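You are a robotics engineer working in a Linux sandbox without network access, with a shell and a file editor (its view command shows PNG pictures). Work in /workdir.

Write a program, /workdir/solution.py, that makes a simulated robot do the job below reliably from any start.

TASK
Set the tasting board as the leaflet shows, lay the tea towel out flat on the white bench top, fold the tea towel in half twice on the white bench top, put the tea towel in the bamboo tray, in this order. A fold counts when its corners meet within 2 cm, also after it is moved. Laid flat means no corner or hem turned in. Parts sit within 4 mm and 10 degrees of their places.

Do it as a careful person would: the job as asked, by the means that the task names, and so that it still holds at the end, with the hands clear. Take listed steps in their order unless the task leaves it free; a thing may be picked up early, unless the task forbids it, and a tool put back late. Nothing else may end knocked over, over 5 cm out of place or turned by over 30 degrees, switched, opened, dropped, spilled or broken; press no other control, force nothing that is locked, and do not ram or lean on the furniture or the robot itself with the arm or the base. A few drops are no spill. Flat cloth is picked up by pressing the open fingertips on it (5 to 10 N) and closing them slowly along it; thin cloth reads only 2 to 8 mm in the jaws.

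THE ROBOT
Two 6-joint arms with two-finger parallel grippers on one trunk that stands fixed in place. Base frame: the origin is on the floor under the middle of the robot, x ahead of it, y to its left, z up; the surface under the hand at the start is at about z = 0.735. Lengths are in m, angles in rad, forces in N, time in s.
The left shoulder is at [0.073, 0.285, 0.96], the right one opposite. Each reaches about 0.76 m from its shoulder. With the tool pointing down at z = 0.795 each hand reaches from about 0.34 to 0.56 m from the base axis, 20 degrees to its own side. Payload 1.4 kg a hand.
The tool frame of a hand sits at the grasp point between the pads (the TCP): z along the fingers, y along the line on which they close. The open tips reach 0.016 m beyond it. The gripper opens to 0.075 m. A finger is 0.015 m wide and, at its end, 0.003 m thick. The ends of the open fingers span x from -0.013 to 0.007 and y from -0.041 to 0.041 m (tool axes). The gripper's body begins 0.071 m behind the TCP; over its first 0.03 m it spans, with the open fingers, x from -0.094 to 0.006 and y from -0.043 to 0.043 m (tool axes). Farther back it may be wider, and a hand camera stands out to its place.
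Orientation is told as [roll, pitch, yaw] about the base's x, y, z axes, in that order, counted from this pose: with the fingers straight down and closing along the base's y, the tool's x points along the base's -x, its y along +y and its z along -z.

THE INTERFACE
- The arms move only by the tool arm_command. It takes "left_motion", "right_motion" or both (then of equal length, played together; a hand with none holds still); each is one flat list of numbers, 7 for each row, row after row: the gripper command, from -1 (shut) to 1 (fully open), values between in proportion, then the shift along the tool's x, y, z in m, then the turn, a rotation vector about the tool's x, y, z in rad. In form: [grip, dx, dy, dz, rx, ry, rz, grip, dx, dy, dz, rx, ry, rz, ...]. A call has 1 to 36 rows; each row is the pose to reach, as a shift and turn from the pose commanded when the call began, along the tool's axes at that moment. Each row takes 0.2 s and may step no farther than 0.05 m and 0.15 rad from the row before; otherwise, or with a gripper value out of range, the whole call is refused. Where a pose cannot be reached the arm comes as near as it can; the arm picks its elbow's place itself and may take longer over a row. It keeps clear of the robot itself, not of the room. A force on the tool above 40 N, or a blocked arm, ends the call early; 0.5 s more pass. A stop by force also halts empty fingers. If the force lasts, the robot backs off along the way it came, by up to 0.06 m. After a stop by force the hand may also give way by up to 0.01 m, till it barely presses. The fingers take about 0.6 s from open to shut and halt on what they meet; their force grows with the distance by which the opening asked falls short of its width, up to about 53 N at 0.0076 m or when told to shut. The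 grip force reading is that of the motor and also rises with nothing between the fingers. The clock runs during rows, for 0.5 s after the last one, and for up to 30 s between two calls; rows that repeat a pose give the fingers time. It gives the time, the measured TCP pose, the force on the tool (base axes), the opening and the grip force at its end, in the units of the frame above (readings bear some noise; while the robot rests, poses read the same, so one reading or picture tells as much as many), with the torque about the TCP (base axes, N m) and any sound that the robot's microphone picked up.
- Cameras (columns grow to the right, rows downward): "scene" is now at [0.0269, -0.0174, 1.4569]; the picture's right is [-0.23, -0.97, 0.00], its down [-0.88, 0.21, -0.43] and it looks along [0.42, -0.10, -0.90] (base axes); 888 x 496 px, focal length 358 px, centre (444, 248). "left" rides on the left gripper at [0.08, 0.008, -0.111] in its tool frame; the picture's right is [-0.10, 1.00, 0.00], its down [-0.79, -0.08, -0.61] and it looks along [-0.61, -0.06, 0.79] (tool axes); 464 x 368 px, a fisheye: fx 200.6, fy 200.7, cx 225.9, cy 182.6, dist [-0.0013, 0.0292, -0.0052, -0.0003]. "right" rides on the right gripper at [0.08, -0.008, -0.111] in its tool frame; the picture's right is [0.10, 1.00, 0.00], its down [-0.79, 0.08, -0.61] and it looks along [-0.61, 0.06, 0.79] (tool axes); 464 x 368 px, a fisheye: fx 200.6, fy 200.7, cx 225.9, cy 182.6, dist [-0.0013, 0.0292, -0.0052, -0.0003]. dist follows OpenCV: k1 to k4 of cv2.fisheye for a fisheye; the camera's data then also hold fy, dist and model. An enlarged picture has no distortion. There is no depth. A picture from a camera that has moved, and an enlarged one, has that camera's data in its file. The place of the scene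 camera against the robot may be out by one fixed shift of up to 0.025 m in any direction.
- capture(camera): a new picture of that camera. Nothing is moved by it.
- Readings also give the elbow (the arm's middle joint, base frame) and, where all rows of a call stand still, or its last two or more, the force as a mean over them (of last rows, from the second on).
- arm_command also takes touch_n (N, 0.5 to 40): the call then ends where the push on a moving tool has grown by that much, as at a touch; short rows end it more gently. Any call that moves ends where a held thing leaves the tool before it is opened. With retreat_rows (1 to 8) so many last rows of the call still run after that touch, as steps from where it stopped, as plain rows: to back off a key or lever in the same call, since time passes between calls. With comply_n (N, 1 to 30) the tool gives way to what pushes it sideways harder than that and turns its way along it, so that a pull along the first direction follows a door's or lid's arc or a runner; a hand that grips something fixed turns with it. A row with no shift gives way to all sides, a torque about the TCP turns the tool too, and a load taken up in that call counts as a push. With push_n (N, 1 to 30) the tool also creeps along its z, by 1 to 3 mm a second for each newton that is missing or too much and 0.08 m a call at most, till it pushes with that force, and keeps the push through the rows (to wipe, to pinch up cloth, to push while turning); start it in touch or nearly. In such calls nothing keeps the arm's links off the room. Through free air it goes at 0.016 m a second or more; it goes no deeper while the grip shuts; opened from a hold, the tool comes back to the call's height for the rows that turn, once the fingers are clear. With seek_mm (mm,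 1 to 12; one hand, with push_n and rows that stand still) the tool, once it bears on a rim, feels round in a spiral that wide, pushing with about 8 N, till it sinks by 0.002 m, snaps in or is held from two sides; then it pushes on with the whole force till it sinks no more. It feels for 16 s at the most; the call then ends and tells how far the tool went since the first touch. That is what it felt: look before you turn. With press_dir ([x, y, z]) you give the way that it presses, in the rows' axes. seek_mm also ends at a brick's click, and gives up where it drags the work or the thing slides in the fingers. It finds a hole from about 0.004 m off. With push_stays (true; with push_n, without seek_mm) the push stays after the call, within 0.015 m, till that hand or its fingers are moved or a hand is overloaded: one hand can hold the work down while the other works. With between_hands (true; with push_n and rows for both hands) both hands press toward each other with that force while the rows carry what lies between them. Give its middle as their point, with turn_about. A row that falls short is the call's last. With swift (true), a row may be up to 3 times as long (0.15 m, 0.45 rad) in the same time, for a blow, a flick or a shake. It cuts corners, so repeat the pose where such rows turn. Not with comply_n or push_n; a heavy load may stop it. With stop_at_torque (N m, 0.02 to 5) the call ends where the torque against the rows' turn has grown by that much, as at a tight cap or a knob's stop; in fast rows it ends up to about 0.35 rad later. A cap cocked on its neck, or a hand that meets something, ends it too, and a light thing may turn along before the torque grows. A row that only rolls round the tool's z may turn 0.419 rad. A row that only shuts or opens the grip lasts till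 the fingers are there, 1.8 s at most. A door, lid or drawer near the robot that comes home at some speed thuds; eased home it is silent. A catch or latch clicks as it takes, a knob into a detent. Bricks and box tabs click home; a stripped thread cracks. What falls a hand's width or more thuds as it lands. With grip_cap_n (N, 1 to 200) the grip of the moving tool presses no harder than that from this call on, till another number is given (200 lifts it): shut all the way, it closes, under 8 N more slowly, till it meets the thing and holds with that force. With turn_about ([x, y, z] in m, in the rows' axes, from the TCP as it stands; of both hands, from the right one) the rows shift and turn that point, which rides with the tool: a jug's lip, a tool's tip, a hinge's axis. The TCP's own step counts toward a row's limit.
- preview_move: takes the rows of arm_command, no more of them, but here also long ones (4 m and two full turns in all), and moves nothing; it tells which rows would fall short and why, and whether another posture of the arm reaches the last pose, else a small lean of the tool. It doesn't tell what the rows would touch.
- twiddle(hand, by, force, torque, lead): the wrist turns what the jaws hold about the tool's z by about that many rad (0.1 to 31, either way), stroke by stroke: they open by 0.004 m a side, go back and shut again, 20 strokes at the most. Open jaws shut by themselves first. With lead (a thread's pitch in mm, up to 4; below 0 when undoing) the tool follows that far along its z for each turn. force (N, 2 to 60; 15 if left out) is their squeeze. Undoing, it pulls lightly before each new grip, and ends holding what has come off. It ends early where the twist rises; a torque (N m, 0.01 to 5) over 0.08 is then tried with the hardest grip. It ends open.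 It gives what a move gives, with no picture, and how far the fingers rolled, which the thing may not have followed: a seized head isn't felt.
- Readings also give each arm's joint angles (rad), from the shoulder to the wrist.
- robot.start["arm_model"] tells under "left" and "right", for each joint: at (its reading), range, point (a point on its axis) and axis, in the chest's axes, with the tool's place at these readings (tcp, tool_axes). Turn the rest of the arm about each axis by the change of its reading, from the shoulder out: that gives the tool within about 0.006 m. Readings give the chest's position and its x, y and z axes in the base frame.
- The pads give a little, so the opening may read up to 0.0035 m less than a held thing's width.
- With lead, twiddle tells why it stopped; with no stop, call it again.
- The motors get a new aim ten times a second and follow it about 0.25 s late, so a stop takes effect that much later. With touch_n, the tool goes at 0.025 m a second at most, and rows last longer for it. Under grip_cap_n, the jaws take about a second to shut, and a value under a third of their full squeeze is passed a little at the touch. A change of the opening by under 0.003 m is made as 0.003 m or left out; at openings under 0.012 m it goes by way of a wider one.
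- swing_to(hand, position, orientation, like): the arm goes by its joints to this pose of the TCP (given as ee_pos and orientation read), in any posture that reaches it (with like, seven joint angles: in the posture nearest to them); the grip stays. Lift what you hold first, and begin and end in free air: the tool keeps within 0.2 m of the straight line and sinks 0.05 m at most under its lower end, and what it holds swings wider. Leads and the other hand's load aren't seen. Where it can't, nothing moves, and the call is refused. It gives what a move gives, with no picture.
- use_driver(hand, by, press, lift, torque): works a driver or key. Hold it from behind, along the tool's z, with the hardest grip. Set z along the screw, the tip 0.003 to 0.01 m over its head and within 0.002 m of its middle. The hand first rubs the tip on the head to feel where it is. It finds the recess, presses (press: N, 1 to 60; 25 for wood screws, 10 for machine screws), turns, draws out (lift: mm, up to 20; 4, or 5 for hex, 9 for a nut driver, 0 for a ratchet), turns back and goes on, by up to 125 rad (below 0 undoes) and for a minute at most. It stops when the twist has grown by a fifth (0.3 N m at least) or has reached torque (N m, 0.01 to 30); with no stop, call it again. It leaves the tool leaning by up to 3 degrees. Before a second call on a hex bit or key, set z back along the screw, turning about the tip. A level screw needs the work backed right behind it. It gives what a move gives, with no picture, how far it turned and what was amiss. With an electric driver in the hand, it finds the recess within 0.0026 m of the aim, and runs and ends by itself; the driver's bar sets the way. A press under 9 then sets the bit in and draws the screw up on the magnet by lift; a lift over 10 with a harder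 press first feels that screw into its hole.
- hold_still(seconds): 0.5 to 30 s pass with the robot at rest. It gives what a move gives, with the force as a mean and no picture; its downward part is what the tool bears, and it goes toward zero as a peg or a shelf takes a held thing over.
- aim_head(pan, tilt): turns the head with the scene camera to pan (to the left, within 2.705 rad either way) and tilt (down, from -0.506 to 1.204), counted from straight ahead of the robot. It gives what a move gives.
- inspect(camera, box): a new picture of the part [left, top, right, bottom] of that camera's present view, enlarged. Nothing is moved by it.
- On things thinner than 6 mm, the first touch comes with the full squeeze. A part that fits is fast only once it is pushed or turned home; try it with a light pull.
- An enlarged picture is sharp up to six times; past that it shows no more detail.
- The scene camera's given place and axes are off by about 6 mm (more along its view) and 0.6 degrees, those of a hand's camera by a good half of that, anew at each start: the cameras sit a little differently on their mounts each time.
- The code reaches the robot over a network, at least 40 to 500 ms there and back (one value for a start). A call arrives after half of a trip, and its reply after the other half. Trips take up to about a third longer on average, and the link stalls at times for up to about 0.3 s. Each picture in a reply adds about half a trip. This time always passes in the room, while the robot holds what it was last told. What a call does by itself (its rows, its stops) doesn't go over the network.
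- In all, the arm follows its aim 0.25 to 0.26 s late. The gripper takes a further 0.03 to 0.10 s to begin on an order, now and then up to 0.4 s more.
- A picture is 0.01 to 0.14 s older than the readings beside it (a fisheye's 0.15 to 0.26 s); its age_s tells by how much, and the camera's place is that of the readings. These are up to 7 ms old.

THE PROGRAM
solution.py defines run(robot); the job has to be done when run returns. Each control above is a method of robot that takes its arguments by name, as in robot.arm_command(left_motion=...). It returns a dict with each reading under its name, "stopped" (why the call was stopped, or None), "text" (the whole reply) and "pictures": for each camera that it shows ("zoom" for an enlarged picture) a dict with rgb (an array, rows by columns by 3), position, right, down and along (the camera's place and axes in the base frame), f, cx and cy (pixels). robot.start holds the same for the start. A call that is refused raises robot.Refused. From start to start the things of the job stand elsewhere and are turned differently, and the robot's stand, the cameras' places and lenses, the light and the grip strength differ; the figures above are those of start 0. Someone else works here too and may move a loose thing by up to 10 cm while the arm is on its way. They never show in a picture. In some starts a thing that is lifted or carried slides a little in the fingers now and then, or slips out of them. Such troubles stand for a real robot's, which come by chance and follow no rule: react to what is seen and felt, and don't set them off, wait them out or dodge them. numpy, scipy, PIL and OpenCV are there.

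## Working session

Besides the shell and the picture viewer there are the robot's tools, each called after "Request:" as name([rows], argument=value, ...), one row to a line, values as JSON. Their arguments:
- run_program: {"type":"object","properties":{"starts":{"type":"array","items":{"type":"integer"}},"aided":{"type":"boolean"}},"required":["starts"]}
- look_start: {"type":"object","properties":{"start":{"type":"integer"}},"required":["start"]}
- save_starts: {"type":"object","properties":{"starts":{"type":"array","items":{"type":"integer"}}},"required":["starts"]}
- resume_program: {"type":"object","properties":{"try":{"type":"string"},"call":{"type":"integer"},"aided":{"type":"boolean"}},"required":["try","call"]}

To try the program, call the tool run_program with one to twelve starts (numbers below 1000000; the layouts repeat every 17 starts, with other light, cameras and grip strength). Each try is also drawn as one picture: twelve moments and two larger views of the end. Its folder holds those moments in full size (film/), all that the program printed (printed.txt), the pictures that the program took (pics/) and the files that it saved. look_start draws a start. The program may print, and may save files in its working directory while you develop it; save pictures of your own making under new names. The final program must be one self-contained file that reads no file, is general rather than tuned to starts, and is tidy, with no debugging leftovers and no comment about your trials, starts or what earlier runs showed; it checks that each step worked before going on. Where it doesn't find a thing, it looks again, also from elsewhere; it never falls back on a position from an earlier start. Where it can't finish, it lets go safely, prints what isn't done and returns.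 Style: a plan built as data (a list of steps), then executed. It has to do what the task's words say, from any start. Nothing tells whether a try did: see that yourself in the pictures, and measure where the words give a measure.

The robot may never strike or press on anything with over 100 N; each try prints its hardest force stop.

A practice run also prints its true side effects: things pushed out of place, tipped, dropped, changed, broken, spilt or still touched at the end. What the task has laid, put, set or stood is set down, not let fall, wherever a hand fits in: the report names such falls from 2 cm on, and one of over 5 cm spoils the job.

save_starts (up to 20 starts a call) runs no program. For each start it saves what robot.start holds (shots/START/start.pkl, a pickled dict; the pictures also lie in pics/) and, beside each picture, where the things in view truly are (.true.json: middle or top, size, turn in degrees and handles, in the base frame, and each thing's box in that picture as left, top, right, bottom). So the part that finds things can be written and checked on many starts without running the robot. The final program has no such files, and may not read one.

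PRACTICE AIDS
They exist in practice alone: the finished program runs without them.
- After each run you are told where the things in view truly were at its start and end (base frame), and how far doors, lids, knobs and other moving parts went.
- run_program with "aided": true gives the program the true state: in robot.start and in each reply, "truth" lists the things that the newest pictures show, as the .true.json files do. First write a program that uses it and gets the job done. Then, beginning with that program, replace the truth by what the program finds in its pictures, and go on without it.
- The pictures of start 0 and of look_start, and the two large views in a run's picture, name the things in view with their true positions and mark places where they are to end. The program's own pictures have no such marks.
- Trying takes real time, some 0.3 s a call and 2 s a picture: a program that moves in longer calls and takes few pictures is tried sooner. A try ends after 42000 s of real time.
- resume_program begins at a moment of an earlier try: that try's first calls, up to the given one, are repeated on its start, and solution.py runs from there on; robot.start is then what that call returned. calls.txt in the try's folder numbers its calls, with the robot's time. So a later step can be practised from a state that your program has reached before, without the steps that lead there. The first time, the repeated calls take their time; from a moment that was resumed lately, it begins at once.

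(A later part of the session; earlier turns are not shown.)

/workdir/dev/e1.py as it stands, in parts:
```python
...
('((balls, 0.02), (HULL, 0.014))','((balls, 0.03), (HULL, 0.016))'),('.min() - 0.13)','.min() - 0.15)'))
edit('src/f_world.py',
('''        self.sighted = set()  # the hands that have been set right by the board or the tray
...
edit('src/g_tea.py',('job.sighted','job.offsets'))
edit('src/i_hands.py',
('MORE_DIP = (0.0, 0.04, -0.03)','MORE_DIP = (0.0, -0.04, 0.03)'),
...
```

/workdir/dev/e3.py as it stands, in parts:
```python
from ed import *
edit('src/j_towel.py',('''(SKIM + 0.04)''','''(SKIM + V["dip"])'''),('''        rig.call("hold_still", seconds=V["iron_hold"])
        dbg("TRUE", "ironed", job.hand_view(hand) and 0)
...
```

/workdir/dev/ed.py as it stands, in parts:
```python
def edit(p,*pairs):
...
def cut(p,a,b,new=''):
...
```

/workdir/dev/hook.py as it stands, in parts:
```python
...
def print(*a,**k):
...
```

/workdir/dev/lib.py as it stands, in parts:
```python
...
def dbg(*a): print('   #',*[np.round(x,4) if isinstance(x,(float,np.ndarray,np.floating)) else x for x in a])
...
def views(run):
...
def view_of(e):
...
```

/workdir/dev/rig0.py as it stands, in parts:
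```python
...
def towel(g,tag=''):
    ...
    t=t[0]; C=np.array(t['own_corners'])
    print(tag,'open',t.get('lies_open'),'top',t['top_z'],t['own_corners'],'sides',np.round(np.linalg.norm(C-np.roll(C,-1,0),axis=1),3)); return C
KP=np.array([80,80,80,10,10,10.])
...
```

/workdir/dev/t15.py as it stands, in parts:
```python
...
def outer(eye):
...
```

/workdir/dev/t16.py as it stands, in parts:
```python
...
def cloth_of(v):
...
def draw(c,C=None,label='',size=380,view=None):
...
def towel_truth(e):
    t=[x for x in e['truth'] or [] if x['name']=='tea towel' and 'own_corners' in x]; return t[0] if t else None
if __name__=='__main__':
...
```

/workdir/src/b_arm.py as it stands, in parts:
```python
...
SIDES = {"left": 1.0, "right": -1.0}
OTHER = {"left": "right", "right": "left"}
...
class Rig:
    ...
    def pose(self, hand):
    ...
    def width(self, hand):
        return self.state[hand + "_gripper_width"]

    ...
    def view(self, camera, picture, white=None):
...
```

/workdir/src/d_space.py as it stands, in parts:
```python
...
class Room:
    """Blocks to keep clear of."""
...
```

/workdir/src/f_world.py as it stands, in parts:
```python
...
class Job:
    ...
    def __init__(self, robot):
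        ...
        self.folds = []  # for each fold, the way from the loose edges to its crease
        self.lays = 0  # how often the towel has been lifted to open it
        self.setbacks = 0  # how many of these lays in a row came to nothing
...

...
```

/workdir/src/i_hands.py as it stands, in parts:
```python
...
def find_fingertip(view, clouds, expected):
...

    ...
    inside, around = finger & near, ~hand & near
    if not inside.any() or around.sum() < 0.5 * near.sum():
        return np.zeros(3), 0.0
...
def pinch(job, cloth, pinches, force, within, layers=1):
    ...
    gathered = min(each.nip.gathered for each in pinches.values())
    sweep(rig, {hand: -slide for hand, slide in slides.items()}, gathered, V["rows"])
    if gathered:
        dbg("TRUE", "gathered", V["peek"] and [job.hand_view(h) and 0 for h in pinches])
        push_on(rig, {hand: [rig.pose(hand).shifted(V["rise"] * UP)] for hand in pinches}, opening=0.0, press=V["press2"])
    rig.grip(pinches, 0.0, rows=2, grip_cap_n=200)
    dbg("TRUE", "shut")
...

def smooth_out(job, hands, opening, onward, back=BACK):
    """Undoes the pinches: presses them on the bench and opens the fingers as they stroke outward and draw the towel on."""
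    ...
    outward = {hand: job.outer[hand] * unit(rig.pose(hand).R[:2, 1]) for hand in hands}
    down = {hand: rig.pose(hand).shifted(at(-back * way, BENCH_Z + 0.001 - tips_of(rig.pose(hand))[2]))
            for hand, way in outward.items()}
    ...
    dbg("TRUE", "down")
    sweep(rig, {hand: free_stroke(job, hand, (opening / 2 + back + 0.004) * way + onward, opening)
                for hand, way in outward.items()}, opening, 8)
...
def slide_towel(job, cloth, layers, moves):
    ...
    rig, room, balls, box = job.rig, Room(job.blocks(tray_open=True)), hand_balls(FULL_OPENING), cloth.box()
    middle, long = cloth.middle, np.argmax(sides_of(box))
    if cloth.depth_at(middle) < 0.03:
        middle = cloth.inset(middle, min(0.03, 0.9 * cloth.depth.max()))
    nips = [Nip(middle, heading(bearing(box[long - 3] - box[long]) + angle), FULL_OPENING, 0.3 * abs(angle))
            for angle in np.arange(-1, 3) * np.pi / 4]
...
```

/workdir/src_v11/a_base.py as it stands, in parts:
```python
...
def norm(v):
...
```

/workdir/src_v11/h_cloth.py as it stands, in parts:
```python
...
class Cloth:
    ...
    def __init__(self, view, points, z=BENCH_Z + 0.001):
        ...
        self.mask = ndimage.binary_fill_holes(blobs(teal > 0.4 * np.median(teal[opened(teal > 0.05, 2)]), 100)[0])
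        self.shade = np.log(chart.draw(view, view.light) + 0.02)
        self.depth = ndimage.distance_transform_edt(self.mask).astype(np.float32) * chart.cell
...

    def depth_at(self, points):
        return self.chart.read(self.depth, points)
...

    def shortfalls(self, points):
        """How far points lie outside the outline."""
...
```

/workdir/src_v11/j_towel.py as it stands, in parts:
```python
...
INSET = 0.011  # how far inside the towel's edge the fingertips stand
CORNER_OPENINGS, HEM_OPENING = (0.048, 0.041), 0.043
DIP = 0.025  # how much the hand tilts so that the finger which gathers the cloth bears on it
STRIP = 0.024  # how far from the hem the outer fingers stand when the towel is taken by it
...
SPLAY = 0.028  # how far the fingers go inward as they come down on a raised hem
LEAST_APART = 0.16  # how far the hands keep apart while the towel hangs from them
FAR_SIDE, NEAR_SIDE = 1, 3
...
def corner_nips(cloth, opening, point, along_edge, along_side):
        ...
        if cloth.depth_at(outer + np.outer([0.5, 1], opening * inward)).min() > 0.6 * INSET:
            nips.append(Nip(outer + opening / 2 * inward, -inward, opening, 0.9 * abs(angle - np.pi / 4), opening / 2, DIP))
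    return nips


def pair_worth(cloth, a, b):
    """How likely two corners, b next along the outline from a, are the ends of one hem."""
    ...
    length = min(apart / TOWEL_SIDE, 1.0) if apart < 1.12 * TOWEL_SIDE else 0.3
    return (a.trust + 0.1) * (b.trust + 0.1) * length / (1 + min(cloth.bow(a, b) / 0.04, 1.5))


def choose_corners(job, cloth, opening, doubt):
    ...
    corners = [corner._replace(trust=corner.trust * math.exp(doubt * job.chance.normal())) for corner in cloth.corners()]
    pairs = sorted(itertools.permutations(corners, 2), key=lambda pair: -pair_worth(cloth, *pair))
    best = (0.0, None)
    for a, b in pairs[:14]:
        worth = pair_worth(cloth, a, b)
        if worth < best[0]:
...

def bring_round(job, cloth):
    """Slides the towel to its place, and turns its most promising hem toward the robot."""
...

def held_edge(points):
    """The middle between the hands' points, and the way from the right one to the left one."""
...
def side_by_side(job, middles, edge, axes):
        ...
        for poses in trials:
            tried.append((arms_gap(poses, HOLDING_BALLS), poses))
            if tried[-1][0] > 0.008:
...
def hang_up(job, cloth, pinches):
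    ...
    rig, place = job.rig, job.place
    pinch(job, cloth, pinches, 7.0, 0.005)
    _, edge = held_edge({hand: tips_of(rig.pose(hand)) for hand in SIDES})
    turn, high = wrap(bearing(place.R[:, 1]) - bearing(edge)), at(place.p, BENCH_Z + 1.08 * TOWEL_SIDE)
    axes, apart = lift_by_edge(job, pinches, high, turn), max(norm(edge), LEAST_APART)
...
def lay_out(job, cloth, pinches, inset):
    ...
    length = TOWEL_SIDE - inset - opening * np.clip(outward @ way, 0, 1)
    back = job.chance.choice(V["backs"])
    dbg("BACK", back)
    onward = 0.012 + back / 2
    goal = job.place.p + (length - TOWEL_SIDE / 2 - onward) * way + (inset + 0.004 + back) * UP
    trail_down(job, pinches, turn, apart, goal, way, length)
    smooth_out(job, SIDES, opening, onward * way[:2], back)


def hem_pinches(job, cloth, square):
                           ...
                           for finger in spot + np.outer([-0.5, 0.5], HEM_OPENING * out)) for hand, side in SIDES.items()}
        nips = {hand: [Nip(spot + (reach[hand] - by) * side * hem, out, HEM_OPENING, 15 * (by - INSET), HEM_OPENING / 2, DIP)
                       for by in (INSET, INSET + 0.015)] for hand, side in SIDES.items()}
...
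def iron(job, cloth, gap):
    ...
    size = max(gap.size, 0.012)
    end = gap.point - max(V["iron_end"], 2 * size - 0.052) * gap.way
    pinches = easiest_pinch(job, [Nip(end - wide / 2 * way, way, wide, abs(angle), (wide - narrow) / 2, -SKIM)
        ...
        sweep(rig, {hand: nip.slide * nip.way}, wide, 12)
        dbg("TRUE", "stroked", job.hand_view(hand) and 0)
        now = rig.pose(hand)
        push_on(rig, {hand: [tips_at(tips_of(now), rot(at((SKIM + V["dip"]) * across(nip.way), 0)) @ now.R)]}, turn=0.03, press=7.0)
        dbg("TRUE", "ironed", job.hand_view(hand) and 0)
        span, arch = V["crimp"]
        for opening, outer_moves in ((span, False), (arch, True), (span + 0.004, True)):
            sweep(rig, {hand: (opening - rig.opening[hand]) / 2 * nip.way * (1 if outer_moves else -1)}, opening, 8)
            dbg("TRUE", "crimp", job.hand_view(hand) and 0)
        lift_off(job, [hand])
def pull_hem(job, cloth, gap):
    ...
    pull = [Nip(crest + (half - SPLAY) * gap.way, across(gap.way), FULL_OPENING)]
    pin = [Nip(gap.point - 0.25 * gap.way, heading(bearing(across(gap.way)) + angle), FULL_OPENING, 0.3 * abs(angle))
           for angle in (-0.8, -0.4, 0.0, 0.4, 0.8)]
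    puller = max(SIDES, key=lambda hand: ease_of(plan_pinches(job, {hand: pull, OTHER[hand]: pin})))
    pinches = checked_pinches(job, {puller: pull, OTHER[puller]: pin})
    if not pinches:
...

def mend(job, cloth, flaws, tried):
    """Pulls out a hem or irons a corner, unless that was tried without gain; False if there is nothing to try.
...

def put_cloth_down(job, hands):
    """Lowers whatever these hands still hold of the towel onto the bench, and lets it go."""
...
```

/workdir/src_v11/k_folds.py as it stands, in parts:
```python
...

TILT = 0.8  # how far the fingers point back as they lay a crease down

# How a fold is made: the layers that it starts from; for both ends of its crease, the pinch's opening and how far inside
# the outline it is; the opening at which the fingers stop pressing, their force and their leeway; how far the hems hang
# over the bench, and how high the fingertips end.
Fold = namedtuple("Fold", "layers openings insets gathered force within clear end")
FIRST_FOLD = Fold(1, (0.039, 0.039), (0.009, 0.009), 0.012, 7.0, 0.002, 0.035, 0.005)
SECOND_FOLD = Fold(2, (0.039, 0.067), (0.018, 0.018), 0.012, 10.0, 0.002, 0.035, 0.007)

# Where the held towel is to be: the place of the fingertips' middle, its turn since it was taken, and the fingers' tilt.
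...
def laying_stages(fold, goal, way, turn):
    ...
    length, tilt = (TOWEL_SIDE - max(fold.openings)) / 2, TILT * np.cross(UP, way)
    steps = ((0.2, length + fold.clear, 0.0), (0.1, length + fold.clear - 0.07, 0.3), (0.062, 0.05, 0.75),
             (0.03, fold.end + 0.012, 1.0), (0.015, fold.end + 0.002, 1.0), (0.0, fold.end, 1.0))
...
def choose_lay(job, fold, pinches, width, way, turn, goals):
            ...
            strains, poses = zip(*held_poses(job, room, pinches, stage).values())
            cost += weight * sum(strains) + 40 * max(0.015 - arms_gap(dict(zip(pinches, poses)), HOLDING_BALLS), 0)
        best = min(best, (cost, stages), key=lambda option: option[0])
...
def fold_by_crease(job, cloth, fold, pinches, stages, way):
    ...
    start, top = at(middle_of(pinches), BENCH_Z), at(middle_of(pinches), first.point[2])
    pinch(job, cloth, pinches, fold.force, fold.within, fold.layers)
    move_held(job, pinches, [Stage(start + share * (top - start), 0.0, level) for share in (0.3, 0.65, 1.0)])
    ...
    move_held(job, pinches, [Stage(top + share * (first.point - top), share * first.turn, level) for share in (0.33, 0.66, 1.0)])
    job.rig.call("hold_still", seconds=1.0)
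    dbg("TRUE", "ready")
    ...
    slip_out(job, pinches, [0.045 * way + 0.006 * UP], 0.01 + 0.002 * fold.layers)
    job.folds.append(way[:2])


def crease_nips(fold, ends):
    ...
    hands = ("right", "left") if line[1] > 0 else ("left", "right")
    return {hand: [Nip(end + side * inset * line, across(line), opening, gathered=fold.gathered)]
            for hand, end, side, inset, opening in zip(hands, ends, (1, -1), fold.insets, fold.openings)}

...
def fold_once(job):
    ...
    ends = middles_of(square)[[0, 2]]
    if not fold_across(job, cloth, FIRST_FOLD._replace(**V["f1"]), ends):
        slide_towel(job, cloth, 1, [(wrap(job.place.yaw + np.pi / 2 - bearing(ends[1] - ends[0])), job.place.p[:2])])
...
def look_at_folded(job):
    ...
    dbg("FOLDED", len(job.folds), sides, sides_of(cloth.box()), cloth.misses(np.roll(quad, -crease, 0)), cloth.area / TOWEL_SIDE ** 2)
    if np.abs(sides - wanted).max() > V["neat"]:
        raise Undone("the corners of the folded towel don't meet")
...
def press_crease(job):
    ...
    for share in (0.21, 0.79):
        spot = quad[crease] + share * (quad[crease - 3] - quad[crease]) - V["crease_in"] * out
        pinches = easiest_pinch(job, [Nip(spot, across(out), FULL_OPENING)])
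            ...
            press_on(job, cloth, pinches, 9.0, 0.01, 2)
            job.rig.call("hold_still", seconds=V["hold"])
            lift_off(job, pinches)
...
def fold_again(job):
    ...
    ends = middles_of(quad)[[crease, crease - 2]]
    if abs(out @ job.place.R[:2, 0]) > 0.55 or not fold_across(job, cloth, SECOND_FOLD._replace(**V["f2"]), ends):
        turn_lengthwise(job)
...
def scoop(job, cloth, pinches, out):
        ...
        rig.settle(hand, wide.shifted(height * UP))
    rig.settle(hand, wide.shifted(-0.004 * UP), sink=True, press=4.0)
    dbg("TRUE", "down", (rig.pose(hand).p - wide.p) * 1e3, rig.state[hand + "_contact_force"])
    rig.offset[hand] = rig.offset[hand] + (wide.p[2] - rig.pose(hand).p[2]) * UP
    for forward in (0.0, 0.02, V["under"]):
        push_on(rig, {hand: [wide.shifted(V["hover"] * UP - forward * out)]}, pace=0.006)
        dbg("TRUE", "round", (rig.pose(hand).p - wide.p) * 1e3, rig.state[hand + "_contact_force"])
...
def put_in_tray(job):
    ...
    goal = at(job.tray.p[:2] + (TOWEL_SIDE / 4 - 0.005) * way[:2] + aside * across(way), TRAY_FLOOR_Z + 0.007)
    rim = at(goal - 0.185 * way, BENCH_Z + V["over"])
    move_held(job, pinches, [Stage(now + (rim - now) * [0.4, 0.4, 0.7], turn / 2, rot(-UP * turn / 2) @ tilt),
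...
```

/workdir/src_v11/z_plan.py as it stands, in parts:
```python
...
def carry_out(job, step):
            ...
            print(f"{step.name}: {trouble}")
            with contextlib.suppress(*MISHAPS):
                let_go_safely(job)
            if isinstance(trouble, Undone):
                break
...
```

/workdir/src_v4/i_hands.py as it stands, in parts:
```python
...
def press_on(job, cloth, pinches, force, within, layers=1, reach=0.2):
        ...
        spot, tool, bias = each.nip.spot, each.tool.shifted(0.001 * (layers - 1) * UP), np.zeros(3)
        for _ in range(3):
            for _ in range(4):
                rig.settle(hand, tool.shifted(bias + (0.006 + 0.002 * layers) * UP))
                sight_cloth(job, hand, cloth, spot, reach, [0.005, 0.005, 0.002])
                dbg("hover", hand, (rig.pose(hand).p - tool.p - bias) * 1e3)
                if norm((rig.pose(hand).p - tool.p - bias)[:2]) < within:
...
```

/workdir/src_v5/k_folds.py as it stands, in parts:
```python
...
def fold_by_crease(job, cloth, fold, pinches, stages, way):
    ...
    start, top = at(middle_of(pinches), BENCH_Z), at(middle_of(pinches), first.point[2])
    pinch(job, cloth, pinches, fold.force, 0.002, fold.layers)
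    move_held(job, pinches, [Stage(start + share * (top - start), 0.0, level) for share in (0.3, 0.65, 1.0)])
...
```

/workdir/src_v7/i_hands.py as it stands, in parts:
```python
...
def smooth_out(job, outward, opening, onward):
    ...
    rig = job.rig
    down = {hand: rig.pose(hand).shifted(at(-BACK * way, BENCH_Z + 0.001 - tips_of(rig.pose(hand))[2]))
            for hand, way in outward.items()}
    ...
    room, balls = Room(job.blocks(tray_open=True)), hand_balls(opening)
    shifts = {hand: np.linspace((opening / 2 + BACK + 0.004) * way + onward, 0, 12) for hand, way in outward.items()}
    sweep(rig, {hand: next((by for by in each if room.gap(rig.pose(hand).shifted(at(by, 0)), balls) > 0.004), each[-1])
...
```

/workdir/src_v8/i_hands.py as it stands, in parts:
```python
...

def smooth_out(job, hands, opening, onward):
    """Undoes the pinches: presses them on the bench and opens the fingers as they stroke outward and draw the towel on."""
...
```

View /workdir/pics/a.png

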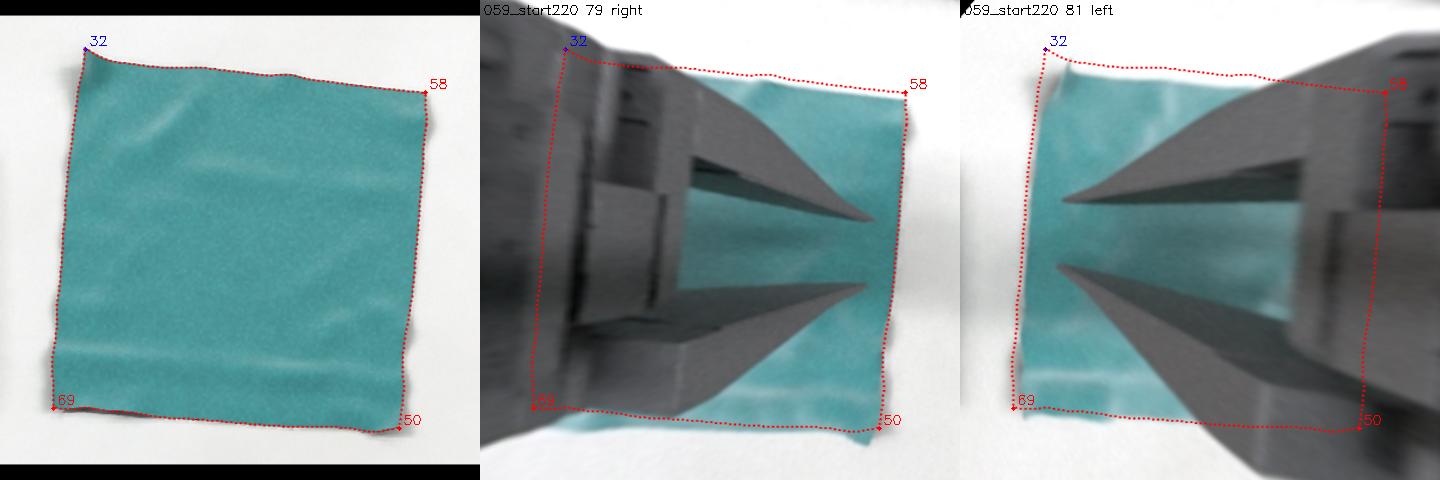

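```bash
cd /workdir/dev; grep -n "def is_cloth" -A3 ../src/*.py; cat > t75.py <<'E'
from t16 import *
import os
def heights(cloth,eye,view,square):
    points=cloth.chart.points[...,:2]; seen=opened(cloth.chart.draw(view,is_cloth(view))>0.5,1); out=[]
    for corner in square:
        near=norm(points-corner)<0.05
        if (seen&near).sum()<300: out.append(None); continue
        tips=np.array([pl[np.argmax(pl@(corner-square.mean(0)))] for pl in (points[m&near] for m in (cloth.mask,seen))])
        eyes=np.array([eye,view.pose.p]); slopes=(tips-eyes[:,:2])/(eyes[:,2:]-BENCH_Z); d=slopes[1]-slopes[0]
        out.append(((tips[1]-tips[0])@d/(d@d),cross(tips[1]-tips[0],unit(d)),norm(d)))
    return out
for d in sorted(glob.glob('/workdir/runs/0[1-6]*/views.pkl')):
    run=d.split('/')[-2]
    if int(run[:3])<19 or 39<=int(run[:3])<=57: continue
    V=views(run); c=None; done=set()
    for n,e in V.items():
        t=towel_truth(e)
        if not t or t['lies_open']<0.9: c=None; continue
        if e['cam']=='scene':
            if all(e['tools'][h][0][0]<0.1 for h in SIDES) and e['pic']['f']>500:
                v=view_of(e)
                if is_cloth(v).mean()>0.3: c=cloth_of(v); eye=v.pose.p; C0=np.array(t['own_corners']); done=set(); sq=None
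        elif c is not None and e['cam'] not in done and np.abs(np.array(t['own_corners'])-C0).max()<0.002:
            h=e['cam']; done.add(h); v=view_of(e); tool=Pose(*e['tools'][h]); spot=tips_of(tool)[:2]
            if sq is None: sq=c.square(0.0)
            known=upright(at(spot,c.chart.z)); fm=v.covered([tool(x) for x in finger_clouds(e['state'][h+'_gripper_width'])],2).astype(np.float32)
            fit=fit_pose([v],lambda eye,_:[c.edge_near(spot,0.32)],known,[.007,.007,.003,.01,.01,.015],[0.014,0.009,0.005,0.003],[fm+opened((v.light<0.3)&~is_cloth(v),2)],near=0.002)
            v.pose=known@fit.pose.inverse()@v.pose
            H=heights(c,eye,v,sq)
            print(run,n,h,'%.2f'%fit.share,*[f"c{k} r{norm(sq[k]-spot):.2f} true {C0[np.argmin(norm(C0[:,:2]-sq[k])),2]*1e3-736:.0f} est {x[0]*1e3:.0f} ({x[1]*1e3:.0f},{x[2]:.1f}) |" for k,x in enumerate(H) if x and norm(sq[k]-spot)<0.2])
E
python3 t75.py
```

```text
../src/e_find.py:27:def is_cloth(view):
../src/e_find.py-28-    return view.teal > 0.05
../src/e_find.py-29-
../src/e_find.py-30-
019_start198 24 right 0.60 c1 r0.04 true 0 est 0 (-1,1.8) |
019_start198 26 left 0.42 c2 r0.03 true 0 est 10 (-6,1.7) |
020_start184 24 right 0.76 c1 r0.04 true 0 est 0 (0,1.2) |
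020_start184 26 left 0.74 c2 r0.03 true 0 est -6 (-8,0.9) |
021_start198 24 right 0.52 c0 r0.14 true 0 est -1 (2,1.5) | c1 r0.15 true 0 est -0 (-1,0.6) |
021_start198 26 left 0.62 c2 r0.14 true 0 est 2 (0,0.9) | c3 r0.15 true 1 est 0 (0,1.5) |
025_start198 24 right 0.60 c0 r0.14 true 0 est 1 (2,1.5) | c1 r0.15 true 0 est 1 (-1,0.6) |
025_start198 26 left 0.63 c2 r0.14 true 0 est 1 (0,0.9) | c3 r0.15 true 1 est 1 (0,1.5) |
026_start198 24 right 0.46 c0 r0.14 true 0 est -1 (1,1.5) | c1 r0.15 true 0 est -2 (-1,0.6) |
026_start198 26 left 0.63 c2 r0.14 true 0 est 1 (0,0.9) | c3 r0.15 true 1 est -1 (-1,1.5) |
027_start184 24 right 0.62 c0 r0.14 true 0 est -1 (2,1.4) | c1 r0.15 true 0 est -0 (-1,0.6) |
027_start184 26 left 0.68 c2 r0.15 true 0 est -1 (2,0.8) | c3 r0.14 true 0 est 0 (-1,1.5) |
028_start184 24 right 0.61 c0 r0.14 true 0 est -2 (2,1.4) | c1 r0.15 true 0 est -1 (-3,0.7) |
028_start184 26 left 0.62 c2 r0.15 true 0 est -1 (2,0.8) | c3 r0.14 true 0 est 0 (-1,1.4) |
029_start192 29 right 0.81 c0 r0.05 true 0 est -81 (-32,0.7) |
029_start192 69 left 0.97 c3 r0.04 true 0 est 0 (0,0.1) |
030_start192 28 right 0.80 c1 r0.05 true 0 est 1 (1,0.3) |
030_start192 30 left 0.88 c2 r0.04 true 0 est 66 (-11,0.6) |
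031_start192 28 right 0.76 c1 r0.05 true 0 est 3 (-1,0.6) |
031_start192 30 left 0.71 c2 r0.04 true 0 est 0 (0,0.8) |
032_start192 28 right 0.76 c1 r0.05 true 0 est 3 (-0,0.6) |
032_start192 30 left 0.70 c2 r0.04 true 0 est 18 (-20,0.8) |
038_start211 25 right 0.90 c1 r0.07 true 24 est 21 (-0,0.6) |
038_start211 82 right 0.95 c3 r0.08 true 0 est 0 (0,0.8) |
038_start211 111 left 0.78 c3 r0.05 true 0 est -2 (-1,0.9) |
038_start211 113 right 0.81 c0 r0.05 true 4 est 1 (2,1.2) |
058_start220 11 left 0.83 c0 r0.16 true 15 est 8 (-1,1.2) | c3 r0.15 true 5 est 4 (3,1.0) |
058_start220 13 right 0.89 c1 r0.14 true 0 est -7 (1,0.3) | c2 r0.16 true 18 est 28 (1,2.5) |
058_start220 34 left 0.88 c2 r0.07 true 18 est 7 (-1,0.5) |
058_start220 55 left 0.94 c2 r0.07 true 24 est 5 (4,0.4) |
059_start220 11 left 0.90 c0 r0.15 true 15 est 8 (-1,1.0) | c3 r0.15 true 5 est 4 (3,0.9) |
059_start220 13 right 0.83 c1 r0.14 true 0 est -3 (-2,0.5) | c2 r0.16 true 18 est 23 (7,2.9) |
059_start220 32 left 0.86 c2 r0.07 true 18 est 7 (-1,0.6) |
059_start220 55 left 0.77 c0 r0.07 true 18 est 16 (1,0.9) |
059_start220 79 right 0.65 c0 r0.15 true 12 est 10 (0,1.4) | c1 r0.14 true 0 est -0 (-2,0.6) |
059_start220 81 left 0.57 c2 r0.14 true 20 est 16 (7,1.0) | c3 r0.15 true 7 est 0 (-3,1.7) |
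060_start220 11 left 0.83 c2 r0.07 true 18 est 8 (-1,0.7) |
060_start220 42 left 0.80 c0 r0.07 true 18 est 13 (3,0.8) |
```

```bash
cd /workdir; cp -r src src_v12; cd dev; cat > e2.py <<'E'
from ed import *
edit('src/f_world.py',
('''        self.lays = 0  #''','''        self.creases = []  # the ways to edges that are likely creases, each with the towel's area up to which that holds
        self.lays = 0  #'''))
edit('src/h_cloth.py',
('''        self.shade = np.log(''','''        self.eye = view.pose.p
        self.shade = np.log('''),
('''    def depth_at(self, points):''','''    def core(self, depth):
        """The middle, or the nearest place to it that lies so far inside the outline."""
        return self.middle if self.depth_at(self.middle) > depth else self.inset(self.middle, min(depth, 0.9 * self.depth.max()))

    def depth_at(self, points):'''),
('''    def shortfalls(self, points):''','''    def tip_height(self, corner, view):
        """How far a corner's tip stands off the bench, by where a picture from elsewhere shows it."""
        places, eyes = self.chart.points[..., :2], np.array([self.eye, view.pose.p])
        near = norm(places - corner) < 0.05
        seen = [places[mask & near] for mask in (self.mask, opened(self.chart.draw(view, is_cloth(view)) > 0.5, 1))]
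        if min(map(len, seen)) < 300:
            return 0.0
        tips = np.array([each[np.argmax(each @ (corner - self.middle))] for each in seen])
        parallax = np.subtract(*(tips - eyes[:, :2]) / (eyes[:, 2:] - BENCH_Z))
        return np.subtract(*tips) @ parallax / max(parallax @ parallax, 0.3)

    def shortfalls(self, points):'''))
edit('src/i_hands.py',
('around.sum() < 0.5 * near.sum()','around.sum() < 0.42 * near.sum()'),
('gathered, V["rows"])','gathered, 12)'),
('''        dbg("TRUE", "gathered", V["peek"] and [job.hand_view(h) and 0 for h in pinches])
        push_on(rig, {hand: [rig.pose(hand).shifted(V["rise"] * UP)] for hand in pinches}, opening=0.0, press=V["press2"])
''','''        dbg("TRUE", "gathered", [job.hand_view(h) and 0 for h in pinches])
        push_on(rig, {hand: [rig.pose(hand)] for hand in pinches}, opening=0.0)
'''),
('def smooth_out(job, hands, opening, onward, back=BACK):','def smooth_out(job, hands, opening, onward):'),
('at(-back * way, BENCH_Z','at(-BACK * way, BENCH_Z'),
('(opening / 2 + back + 0.004)','(opening / 2 + BACK + 0.004)'),
('''    middle, long = cloth.middle, np.argmax(sides_of(box))
    if cloth.depth_at(middle) < 0.03:
        middle = cloth.inset(middle, min(0.03, 0.9 * cloth.depth.max()))
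''','''    middle, long = cloth.core(0.03), np.argmax(sides_of(box))
'''))
edit('src/j_towel.py',
('DIP = 0.025  # how much','CORNER_DIP, HEM_DIP = 0.015, 0.025  # how much'),
('opening / 2, DIP))\n    return nips','opening / 2, CORNER_DIP))\n    return nips'),
('HEM_OPENING / 2, DIP)','HEM_OPENING / 2, HEM_DIP)'),
('''def pair_worth(cloth, a, b):''','''def on_creases(job, cloth, *corners):
    """On how many of the towel's likely creases these corners lie together."""
    return sum(min((corner.point - cloth.middle) @ way for corner in corners) > 0.02
               for way, area in job.creases if cloth.area < area)


def pair_worth(job, cloth, a, b):'''),
('''    return (a.trust + 0.1) * (b.trust + 0.1) * length / (1 + min(cloth.bow(a, b) / 0.04, 1.5))
''','''    trust = (a.trust + 0.1) * (b.trust + 0.1) * 0.1 ** on_creases(job, cloth, a, b)
    return trust * length / (1 + min(cloth.bow(a, b) / 0.04, 1.5))
'''),
('key=lambda pair: -pair_worth(cloth, *pair))','key=lambda pair: -pair_worth(job, cloth, *pair))'),
('worth = pair_worth(cloth, a, b)','worth = pair_worth(job, cloth, a, b)'),
('tried.append((arms_gap(poses, HOLDING_BALLS), poses))','tried.append((job.rig.gap(poses, HOLDING_BALLS), poses))'),
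('''    back = job.chance.choice(V["backs"])
    dbg("BACK", back)
    onward = 0.012 + back / 2
    goal = job.place.p + (length - TOWEL_SIDE / 2 - onward) * way + (inset + 0.004 + back) * UP
    trail_down(job, pinches, turn, apart, goal, way, length)
    smooth_out(job, SIDES, opening, onward * way[:2], back)
''','''    goal = job.place.p + (length - TOWEL_SIDE / 2 - DRAW_ON) * way + (inset + 0.004 + BACK) * UP
    trail_down(job, pinches, turn, apart, goal, way, length)
    smooth_out(job, SIDES, opening, DRAW_ON * way[:2])
    job.creases = [(way[:2], 1.15 * cloth.area)]
'''),
('LEAST_APART = 0.16 ','DRAW_ON = 0.015  # how far the towel is drawn on as it is let go\nLEAST_APART = 0.16 '),
('''    pinch(job, cloth, pinches, 7.0, 0.005)
    _, edge''','''    pinch(job, cloth, pinches, 7.0, 0.005)
    job.creases, job.mended = [], {}
    _, edge'''),
('max(V["iron_end"], 2','max(0.005, 2'),
('(SKIM + V["dip"])','(SKIM + 0.03)'),
('''        span, arch = V["crimp"]
        for opening, outer_moves in ((span, False), (arch, True), (span + 0.004, True)):
''','''        for opening, outer_moves in ((0.042, False), (0.022, True), (0.046, True)):  # arches it, against its curl
'''),
('''        dbg("TRUE", "stroked", job.hand_view(hand) and 0)''','''        dbg("TRUE", "stroked")'''),
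('''        dbg("TRUE", "ironed", job.hand_view(hand) and 0)''','''        dbg("TRUE", "ironed")'''),
('''dbg("TRUE", "crimp", job.hand_view(hand) and 0)''','''dbg("TRUE", "crimp")'''),
('gap.point - 0.25 * gap.way','gap.point - 0.26 * gap.way'),
('{hand: pull, OTHER[hand]: pin})))','{hand: pull, OTHER[hand]: pin}, spare=half)))'),
('{puller: pull, OTHER[puller]: pin})','{puller: pull, OTHER[puller]: pin}, spare=half)'),
)
cut('src/j_towel.py','def bring_round','def held_edge','''def shake_out(job, cloth, layers):
    """Lifts the towel with one hand, by a loose corner if it can, and trails it down across its place."""
    place, room, opening = job.place, Room(job.blocks(tray_open=True)), CORNER_OPENINGS[0]
    nips = [nip._replace(cost=nip.cost + 0.5 * (1 - corner.trust) + 0.6 * on_creases(job, cloth, corner))
            for corner in cloth.corners() for nip in corner_nips(cloth, opening, corner.point, corner.ahead, corner.back)]
    nips += [Nip(cloth.core(0.04), heading(angle), opening, 1.5, opening / 2, CORNER_DIP) for angle in np.arange(4) * np.pi / 4]
    pinches = easiest_pinch(job, nips, tray_open=True)
    if not pinches:
        raise Trouble("no hand reaches the towel")
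    pinch(job, cloth, pinches, 7.0, 0.005, layers)
    job.creases, job.mended = [], {}
    (hand, (_, nip, tool)), = pinches.items()
    way, out = job.outer[hand] * place.R[:2, 1], facing_out(hand, nip.spot)
    turn, top = wrap(tool_yaw(tool) - out) + wrap(out - place.yaw), place.p[:2] - 0.14 * way
    steps = [(nip.spot + share * (top - nip.spot), rise, (1 - share) * turn)
             for share, rise in ((0.0, 0.1), (0.15, 0.25), (0.55, 0.36), (1.0, 0.38))]
    steps += [(top + by * way, rise, 0.0) for by, rise in ((0.14, 0.19), (0.24, 0.05), (0.27, 0.02))]
    haul(job, {hand: [holding_at(job, room, hand, at(point, BENCH_Z + rise), tool_axes(place.yaw + angle, 0.1))[1]
                      for point, rise, angle in steps]})
    dbg("TRUE", "laid")
    smooth_out(job, [hand], opening, DRAW_ON * way)


''')
cut('src/j_towel.py','def mend(','def put_cloth_down','''def raised_corners(job, cloth, square, gaps, leeway):
    """The gaps, by number, at the corners that the hands' cameras show to curl up."""
    pinches = checked_pinches(job, crease_nips(FIRST_FOLD, middles_of(square)[[0, 2]]))
    if not pinches:
        return {}
    come_over(job, cloth, pinches)
    right, left = job.hand_view("right"), job.hand_view("left")
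    heights = [cloth.tip_height(corner, view) for corner, view in zip(square, (right, right, left, left))]
    dbg("HEIGHTS", np.array(heights) * 1e3, square.round(3).tolist())
    return {number: gaps[number]._replace(cut=height) for number, height in enumerate(heights) if height > 0.008 + leeway}


def mend(job, cloth, flaws):
    """Pulls out a hem or irons a corner, unless that was tried without gain; False if there is nothing to try."""
    for number, gap in sorted(flaws.items(), key=lambda flaw: (flaw[0] < 4, -flaw[1].size)):
        size = gap.cut if number < 4 else gap.size
        if 0.008 < size < job.mended.get(number, 0.045) - 0.004:
            job.mended[number] = size
            dbg("MEND", number, size)
            (iron if number < 4 else pull_hem)(job, cloth, gap)
            return True
    return False


def lay_anew(job, cloth, square):
    """Lifts the towel and lays it down again: by a hem if its square is known, else by two corners, else by one."""
    on_tray = job.tray and np.mean(beyond_edge(job.tray, TRAY_HALF, lifted(cloth.line, BENCH_Z)) < 0) > 0.4
    setbacks = 6 if on_tray or len(job.creases) > 1 else job.setbacks % 7
    job.lays, job.setbacks = job.lays + 1, job.setbacks + 1
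    pinches, inset = hem_pinches(job, cloth, square) if square is not None and setbacks < 3 else (None, None)
    if pinches:
        dbg("LAY", "lay_out" if job.turned_over else "turn_over", inset)
        (lay_out if job.turned_over else turn_over)(job, cloth, pinches, inset)
    elif setbacks < 6 and (pinches := choose_corners(job, cloth, CORNER_OPENINGS[job.lays % 2], 0.1 * min(job.lays - 1, 4))):
        dbg("LAY", "lay_out", INSET)
        lay_out(job, cloth, pinches, INSET)
    else:
        dbg("LAY", "shake", on_tray)
        shake_out(job, cloth, 8 if on_tray else 2)
    job.setbacks = 0


def spread(job):
    """Lays the towel out flat: by two corners till it is open, then by a hem, over and back, till nothing is turned in."""
    for hand in SIDES:
        tune(job, hand)
    job.creases, job.folds = [(way, 0.75 * TOWEL_SIDE ** 2) for way in job.folds] or job.creases, []
    while job.has_time():
        cloth, job.place, turned = look_at_towel(job), choose_place(job), job.turned_over
        if cloth.area < (0.65 if turned else 0.8) * TOWEL_SIDE ** 2:
            lay_anew(job, cloth, None)
            continue
        square, leeway = cloth.square(job.place.yaw, FAR_SIDE if turned else None), min(0.0001 * job.lays, 0.002)
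        gaps = cloth.gaps(square)
        dbg("GAPS", turned, *[f"{g.size * 1e3:.0f}/{g.cut * 1e3:.0f}" for g in gaps[:4]], *["|" + ",".join(f"{g.size * 1e3:.0f}" for g in gaps[k:k + 3]) for k in (4, 7, 10, 13)], cloth.area / TOWEL_SIDE ** 2)
        flaws, worst = flaws_among(gaps, leeway) or raised_corners(job, cloth, square, gaps, leeway), max(gap.size for gap in gaps)
        if not flaws:
            job.creases, job.lays = [], 0
            return
        if turned:
            flaws = {number: gap for number, gap in flaws.items() if number in (0, 3)}
        if not ((worst < 0.05 or turned) and mend(job, cloth, flaws)):
            lay_anew(job, cloth, square if worst < (0.11 if turned else 0.06) else None)
    raise Undone("the towel doesn't come out flat")


''')
edit('src/j_towel.py',('CORNER_OPENINGS, HEM_OPENING = (0.048, 0.041)','CORNER_OPENINGS, HEM_OPENING = (0.041, 0.048)'),
('Room(job.blocks(tray_open=True)), CORNER_OPENINGS[0]','Room(job.blocks(tray_open=True)), max(CORNER_OPENINGS)'))
edit('src/k_folds.py',
('''for both ends of its crease, the pinch's opening and how far inside
# the outline it is; the opening at which the fingers stop pressing, their force and their leeway; how far the hems hang
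# over the bench, and how high the fingertips end.
Fold = namedtuple("Fold", "layers openings insets gathered force within clear end")
FIRST_FOLD = Fold(1, (0.039, 0.039), (0.009, 0.009), 0.012, 7.0, 0.002, 0.035, 0.005)
SECOND_FOLD = Fold(2, (0.039, 0.067), (0.018, 0.018), 0.012, 10.0, 0.002, 0.035, 0.007)
''','''for both ends of its crease, the pinch's opening and its good bite;
# how far inside the outline the pinches are, the opening at which the fingers stop pressing, their force, and how high
# the fingertips end.
Fold = namedtuple("Fold", "layers openings bites inset gathered force end")
FIRST_FOLD = Fold(1, (0.043, 0.043), ((0.35, 3.6), (0.35, 3.6)), 0.009, 0.0, 7.0, 0.005)
SECOND_FOLD = Fold(2, (0.039, 0.067), ((0.35, 3.6), (1.9, 3.6)), 0.018, 0.012, 10.0, 0.007)
'''),
('TILT = 0.8  # how far the fingers point back as they lay a crease down\n','TILT = 0.8  # how far the fingers point back as they lay a crease down\nHANG_CLEAR = 0.035  # how far the hems hang over the bench\n'),
('(0.2, length + fold.clear, 0.0), (0.1, length + fold.clear - 0.07, 0.3)','(0.2, length + HANG_CLEAR, 0.0), (0.1, length + HANG_CLEAR - 0.07, 0.3)'),
('0.015 - arms_gap(dict(zip','0.015 - job.rig.gap(dict(zip'),
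('fold.force, fold.within, fold.layers)','fold.force, 0.002, fold.layers)'),
('    job.folds.append(way[:2])\n','    job.folds = [heading(bearing(earlier) + first.turn) for earlier in job.folds] + [way[:2]]\n'),
('''    return {hand: [Nip(end + side * inset * line, across(line), opening, gathered=fold.gathered)]
            for hand, end, side, inset, opening in zip(hands, ends, (1, -1), fold.insets, fold.openings)}''',
'''    return {hand: [Nip(end + side * fold.inset * line, across(line), opening, gathered=fold.gathered, bite=bite)]
            for hand, end, side, opening, bite in zip(hands, ends, (1, -1), fold.openings, fold.bites)}'''),
('FIRST_FOLD._replace(**V["f1"])','FIRST_FOLD'),('SECOND_FOLD._replace(**V["f2"])','SECOND_FOLD'),
('''    if np.abs(sides - wanted).max() > V["neat"]:''','''    if np.abs(sides - wanted).max() > 0.025 or (np.sort(sides_of(cloth.box())) - np.sort(wanted)).max() > 0.022:'''),
('V["crease_in"] * out','0.005 * out'),('seconds=V["hold"]','seconds=1.0'),
('(0.0, 0.02, V["under"])','(0.0, 0.02, 0.045)'),('V["hover"] * UP','0.004 * UP'),('BENCH_Z + V["over"]','BENCH_Z + 0.048'),
)
edit('src/z_plan.py',
('''            with contextlib.suppress(*MISHAPS):
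                let_go_safely(job)
''','''            for _ in range(3):
                with contextlib.suppress(*MISHAPS):
                    let_go_safely(job)
                    break
'''))
E
python3 e2.py; grep -n 'V\[' ../src/*.py; python3 --version; cat ../src/d_space.py; cat mockbot.py | head -60; cat t63.py | head -30
```

```text
Python 3.13.15
# ---------------------------------------------------------------- room for the hands

# An upright block from the bench to its top, with its corners rounded by a radius that adds to its size.
Block = namedtuple("Block", "pose half radius top")
ROBOT_BLOCKS = [Block(upright([-0.04, 0, 0]), np.array([0.2, 0.425]), 0.0, 0.85),
                *(Block(upright(shoulder(hand)), np.zeros(2), 0.08, 1.05) for hand in SIDES)]


def hand_balls(opening):
    """Balls (x, y, z, radius) in the tool's axes that stand for the fingers, the gripper and its camera."""
    balls = [(x, side * (opening / 2 + 0.002 + 0.06 * back), TIP - 0.003 - back, 0.003 + 0.06 * back)
             for side in (-1, 1) for back in (0.0, 0.01, 0.02, 0.032, 0.044, 0.056)
             for x in np.linspace(0.003, -0.005 - back, 2 + int(back / 0.012))]
    balls += [(x, side * (opening / 2 + 0.004), -0.047, 0.009) for side in (-1, 1) for x in (-0.072, -0.087)]
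    balls += [(x, y, -0.085, 0.016) for x in (-0.08, -0.044, -0.008) for y in (-0.03, 0.0, 0.03)]
    balls += [(-0.044, 0, -0.125, 0.04), (-0.044, 0, -0.175, 0.05), (0.08, 0, -0.111, 0.018), (0.035, 0, -0.135, 0.012)]
    return np.array(balls)


def robot_mask(rig, view):
    """The part of a picture that the robot's base, arms and hands take up."""
    cube = np.array(list(itertools.product((-1, 1), repeat=3)))
    clouds = [cube * [0.165, 0.43, 0.05] + [0, 0, 0.8]]
    for hand in SIDES:
        tool, joints, _ = arm_at(hand, joints_for(hand, rig.reading(hand)))
        links = [*joints[1:5], tool([-0.044, 0, -0.09])]
        clouds += [np.concatenate([a + 0.045 * cube, b + 0.045 * cube]) for a, b in zip(links, links[1:])]
        clouds += [tool(ball[:3] + ball[3] * cube) for ball in hand_balls(rig.width(hand))]
    return view.covered(clouds, 2)


class Room:
    """Blocks to keep clear of."""

    def __init__(self, blocks):
        self.blocks = list(blocks)
        self.middles = np.array([block.pose.p[:2] for block in self.blocks]).reshape(-1, 1, 2)
        self.axes = np.array([block.pose.R[:2, :2] for block in self.blocks]).reshape(-1, 2, 2)
        self.halves = np.array([block.half for block in self.blocks]).reshape(-1, 1, 2)
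        self.radii, self.tops = np.array([block[2:] for block in self.blocks]).reshape(-1, 2).T[..., None]

    def distance(self, points):
        outside = np.abs((points[:, :2] - self.middles) @ self.axes) - self.halves
        beside = norm(np.maximum(outside, 0)) + np.minimum(outside.max(-1), 0) - self.radii
        return np.maximum(beside, points[:, 2] - self.tops).min(0, initial=1.0)

    def gap(self, tool, balls):
        """The least distance of balls that ride on the tool."""
        return (self.distance(tool(balls[:, :3])) - balls[:, 3]).min()


def arms_gap(poses, balls):
    """How much room to spare the two hands, and the forearms behind them, leave each other in these poses."""
    gaps = []
    for cloud, margin in ((balls, 0.03), (HULL, 0.016)):
        left, right = (poses[hand](cloud[:, :3]) for hand in SIDES)
        gaps.append((norm(left[:, None] - right) - cloud[:, 3:] - cloud[:, 3]).min() - margin)
    left, right = (np.linspace(*arm_at(hand, joints_for(hand, poses[hand]))[1][[2, 4]], 7) for hand in SIDES)
    return min(*gaps, norm(left[:, None] - right).min() - 0.15)


def facing_out(hand, point):
    """The heading from a shoulder to a point."""
    return bearing(np.asarray(point)[:2] - shoulder(hand)[:2])


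def tool_yaw(pose):
    return wrap(bearing(pose.R[:, 1]) - np.pi / 2)


def drawn_in(rig, hand, pose, least=0.2):
    """The pose, brought toward the shoulder, or else away from the robot, as far as it takes for the arm to reach it."""
    out = at(heading(facing_out(hand, pose.p)), 0)
    shifts = [*np.outer(np.arange(0, 0.2, 0.005), -out), *np.outer(np.arange(0.01, 0.1, 0.01), [1, 0, 0]),
              *np.outer(np.arange(0.02, 0.2, 0.02), out)]
    return next((pose.shifted(by) for by in shifts if rig.slack(hand, pose.shifted(by)) > least), pose)


def way_round(rig, hand, a, b):
    """Poses from a to b round the shoulder, with the wrist turning the way that it can."""
    ends = []
    for pose in (a, b):
        out = facing_out(hand, pose.p)
        ends.append([out, norm((pose.p - shoulder(hand))[:2]), wrap(tool_yaw(pose) - out), pose.p[2]])
    ends = np.array(ends)
    tilts = [Pose(np.zeros(3), rot(-UP * tool_yaw(pose)) @ pose.R) for pose in (a, b)]
    count = max(2, math.ceil(norm(b.p - a.p) / 0.028), math.ceil(norm(rotvec(a.R.T @ b.R)) / 0.1),
                math.ceil(abs(ends[1, 2] - ends[0, 2]) / 0.2))
    way = []
    for share in np.arange(1, count) / count:
        out, radius, turn, z = ends[0] + share * (ends[1] - ends[0])
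        place = at(shoulder(hand)[:2] + radius * heading(out), z)
        way.append(drawn_in(rig, hand, Pose(place, rot(UP * (out + turn)) @ tilts[0].toward(tilts[1], share).R), 0.05))
    return way + [b]


def way_over(rig, hand, b, balls, room, spare=0.014):
    """The lowest way that rises from where the hand is, keeps clear of the room and ends straight over b."""
    a = rig.pose(hand)
    for z in np.arange(max(a.p[2], b.p[2]), max(a.p[2], b.p[2]) + 0.2, 0.005):
        up, over = (drawn_in(rig, hand, pose.at_height(z), 0.02) for pose in (a, b))
        way = way_round(rig, hand, up, over)
        ends = min(room.gap(up, balls), room.gap(over, balls), spare)
        if ends > 0.4 * spare and all(room.gap(pose, balls) >= ends - 0.001 for pose in way):
            break
    return [up, *way]
class Robot:
    class Refused(Exception): pass
    def __init__(s,st):
        s.start={k:v for k,v in st.items() if k!='pictures'}; s.st=dict(s.start); s.worst=9; s.rows=0; s.gap=1; s.room=None; s.clear=1
        s.P={h:Rig(s).reading(h) for h in SIDES}
    def preview_move(s,**k): return dict(text='')
    def hold_still(s,**k): return dict(s.st,stopped=None,text='')
    def arm_command(s,**k):
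        rows={}; where=[f.name for f in __import__('traceback').extract_stack() if f.name not in('move','play','call','_c','arm_command','trial','<module>','push_on','haul')][-2:]
        for h in SIDES:
            if h+'_motion' not in k: continue
            R=np.reshape(k[h+'_motion'],(-1,7)); assert len(R)<=36; P0=s.P[h]; last=P0; rows[h]=[]
            for r in R:
                P=P0@Pose(r[1:4],rot(r[4:])); m=3 if k.get('swift') else 1; assert norm(P.p-last.p)<0.0501*m and norm(rotvec(last.R.T@P.R))<0.1501*m; last=P; A=P; P=P.shifted(UP*max(BENCH_Z+0.001-tips_of(P)[2],0)); rows[h].append(A)
                w=min(slack(h,P),body_gap(h,A)/0.015)
                if w<s.worst: s.worst=w; s.swhere=(h[0],P.p.round(2).tolist(),*where)
                if s.room:
                    B=hand_balls(max((r[0]+1)/2*.075,0.002)); g=s.room.gap(P,B)
                    if g<s.clear: s.clear=g; s.where=(h[0],P.p.round(2).tolist(),int(np.argmin([Room([b]).gap(P,B) for b in s.room.blocks])),*where)
            s.P[h]=A; s.st[h+'_ee_pos']=P.p; s.st[h+'_orientation']=Rotation.from_matrix(P.R@TOOL_DOWN).as_euler('xyz'); s.st[h+'_gripper_width']=max((r[0]+1)/2*.075,0.006)
            s.st[h+"_contact_force"]=[0,0,0]; s.st[h+'_joint angles']=np.insert(joints_for(h,P),2,0)
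        s.rows+=len(R)
        if k.get('swift') and 0: h='left'; print('swift',[round(float(norm(b.p-a.p)),3) for a,b in zip(rows[h],rows[h][1:])],[round(float(P.R[2,2]),2) for P in rows[h]])
        for i in range(0,len(R),2):
            g=arms_gap({h:rows[h][i] if h in rows else s.P[h] for h in SIDES},hand_balls(0.02))
            if g<s.gap: s.gap=g; s.gwhere=where+[np.round([rows[h][i].p if h in rows else s.P[h].p for h in SIDES],2).tolist(),[round((rows[h][i] if h in rows else s.P[h]).R[2,2],2) for h in SIDES]]
        return dict(s.st,stopped=None,text='')
def synth(poly):
    mid=np.mean(poly,0); pic=dict(position=[*mid,1.5],right=[0,-1,0],down=[-1,0,0],along=[0,0,-1],f=900,cx=300,cy=300,rgb=np.full((600,600,3),200,np.uint8))
    v=View(pic,np.full(3,200.)); cv2.fillPoly(pic['rgb'],[np.round(v.project(lifted(poly,BENCH_Z))).astype(np.int32)],(70,140,138)); return Cloth(View(pic,np.full(3,200.)),lifted(poly,BENCH_Z))
def setup(s):
    st=pickle.load(open(f'/workdir/shots/{s}/start.pkl','rb')); rb=Robot(st); job=Job(rb)
    T={t['name']:t for t in json.load(open(glob.glob(f'/workdir/shots/{s}/pics/*scene*.true.json')[0]))['things']}
    b=T['white bench top']; job.bench=upright(b['top'],np.radians(b['yaw']+90)); b=T['tasting board']; job.board=upright(at(b['centre'],BOARD_Z),np.radians(b['yaw']))
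    job.tray=upright(at(job.bench([-0.16,0.335,0]),BENCH_Z),job.bench.yaw); job.placed={x.name:x.place for x in SEATS}
    job.leaflet=find_leaflet(View(st['pictures']['scene']),job.bench,job.board) if s!=14 else None; job.sighted=set(SIDES); job.survey=job.park; job.hand_view=lambda h:None
    rb.room=Room(job.blocks(tray_open=True)); return rb,job
lib.sight_cloth=lambda *a:None
def trial(name,rb,f,*a):
    rb.worst,rb.gap,rb.clear,rb.rows=9,1,1,0; t=time.time()
    try: f(*a); r=''
    except Trouble as x: r=str(x)
    bad=[f'slack {rb.worst:.2f} {rb.swhere}']*int(rb.worst<-0.1) if rb.worst<9 else []
    if rb.clear<0.002: bad.append(f'clear {rb.clear*1e3:.0f} {rb.where}')
    if rb.gap<0: bad.append(f'gap {rb.gap*1e3:.0f} {rb.gwhere}')
    print(name+('['+' '.join(bad+[r]).replace("'",'')+']' if bad or r else ''),end=' ')
_hang=lib.hang_up
def _h(job,c,p):
    t,a=_hang(job,c,p); return t,0.25
lib.hang_up=_h
import lib,json,time
from lib import *
exec(open('mockbot.py').read().split('lib.sight_cloth')[0])
lib.dbg=lambda *a:None
for s in [int(a) for a in sys.argv[1:]]:
    rb,job=setup(s); job.placed={}
    T=json.load(open(glob.glob(f'/workdir/shots/{s}/pics/*scene*.true.json')[0]))['things']
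    K={'clay teapot':POT,'teapot lid':LID}
    job.loose=[Part(K.get(t['name'],CUP),upright(at(t['centre'],BENCH_Z),np.radians(t.get('yaw') or 0))) for t in T if t['name'] in K or 'cup' in t['name']]
    job.cloth_blocks=job.heap_blocks(View(pickle.load(open(f'/workdir/shots/{s}/start.pkl','rb'))['pictures']['scene']))
    out=''
    for seat in SEATS:
        goal=seat_pose(job,seat); parts=sorted((p for p in job.loose if p.kind is seat.kind),key=lambda p:norm(p.pose.p-goal.p))
        part,mv=next(((p,m) for p in parts for m in [plan_move(job,p,goal)] if m),(None,None))
        out+=' | '+(f'{mv[0].hand[0]} {mv[0].ease:.2f} ln{mv[0].lean}{" stop" if mv[1] else ""}' if mv else f'NONE({len(parts)})')
        job.placed[seat.name]=seat.place; job.loose=[p for p in job.loose if p is not part]
    print(s,out,flush=True)
```

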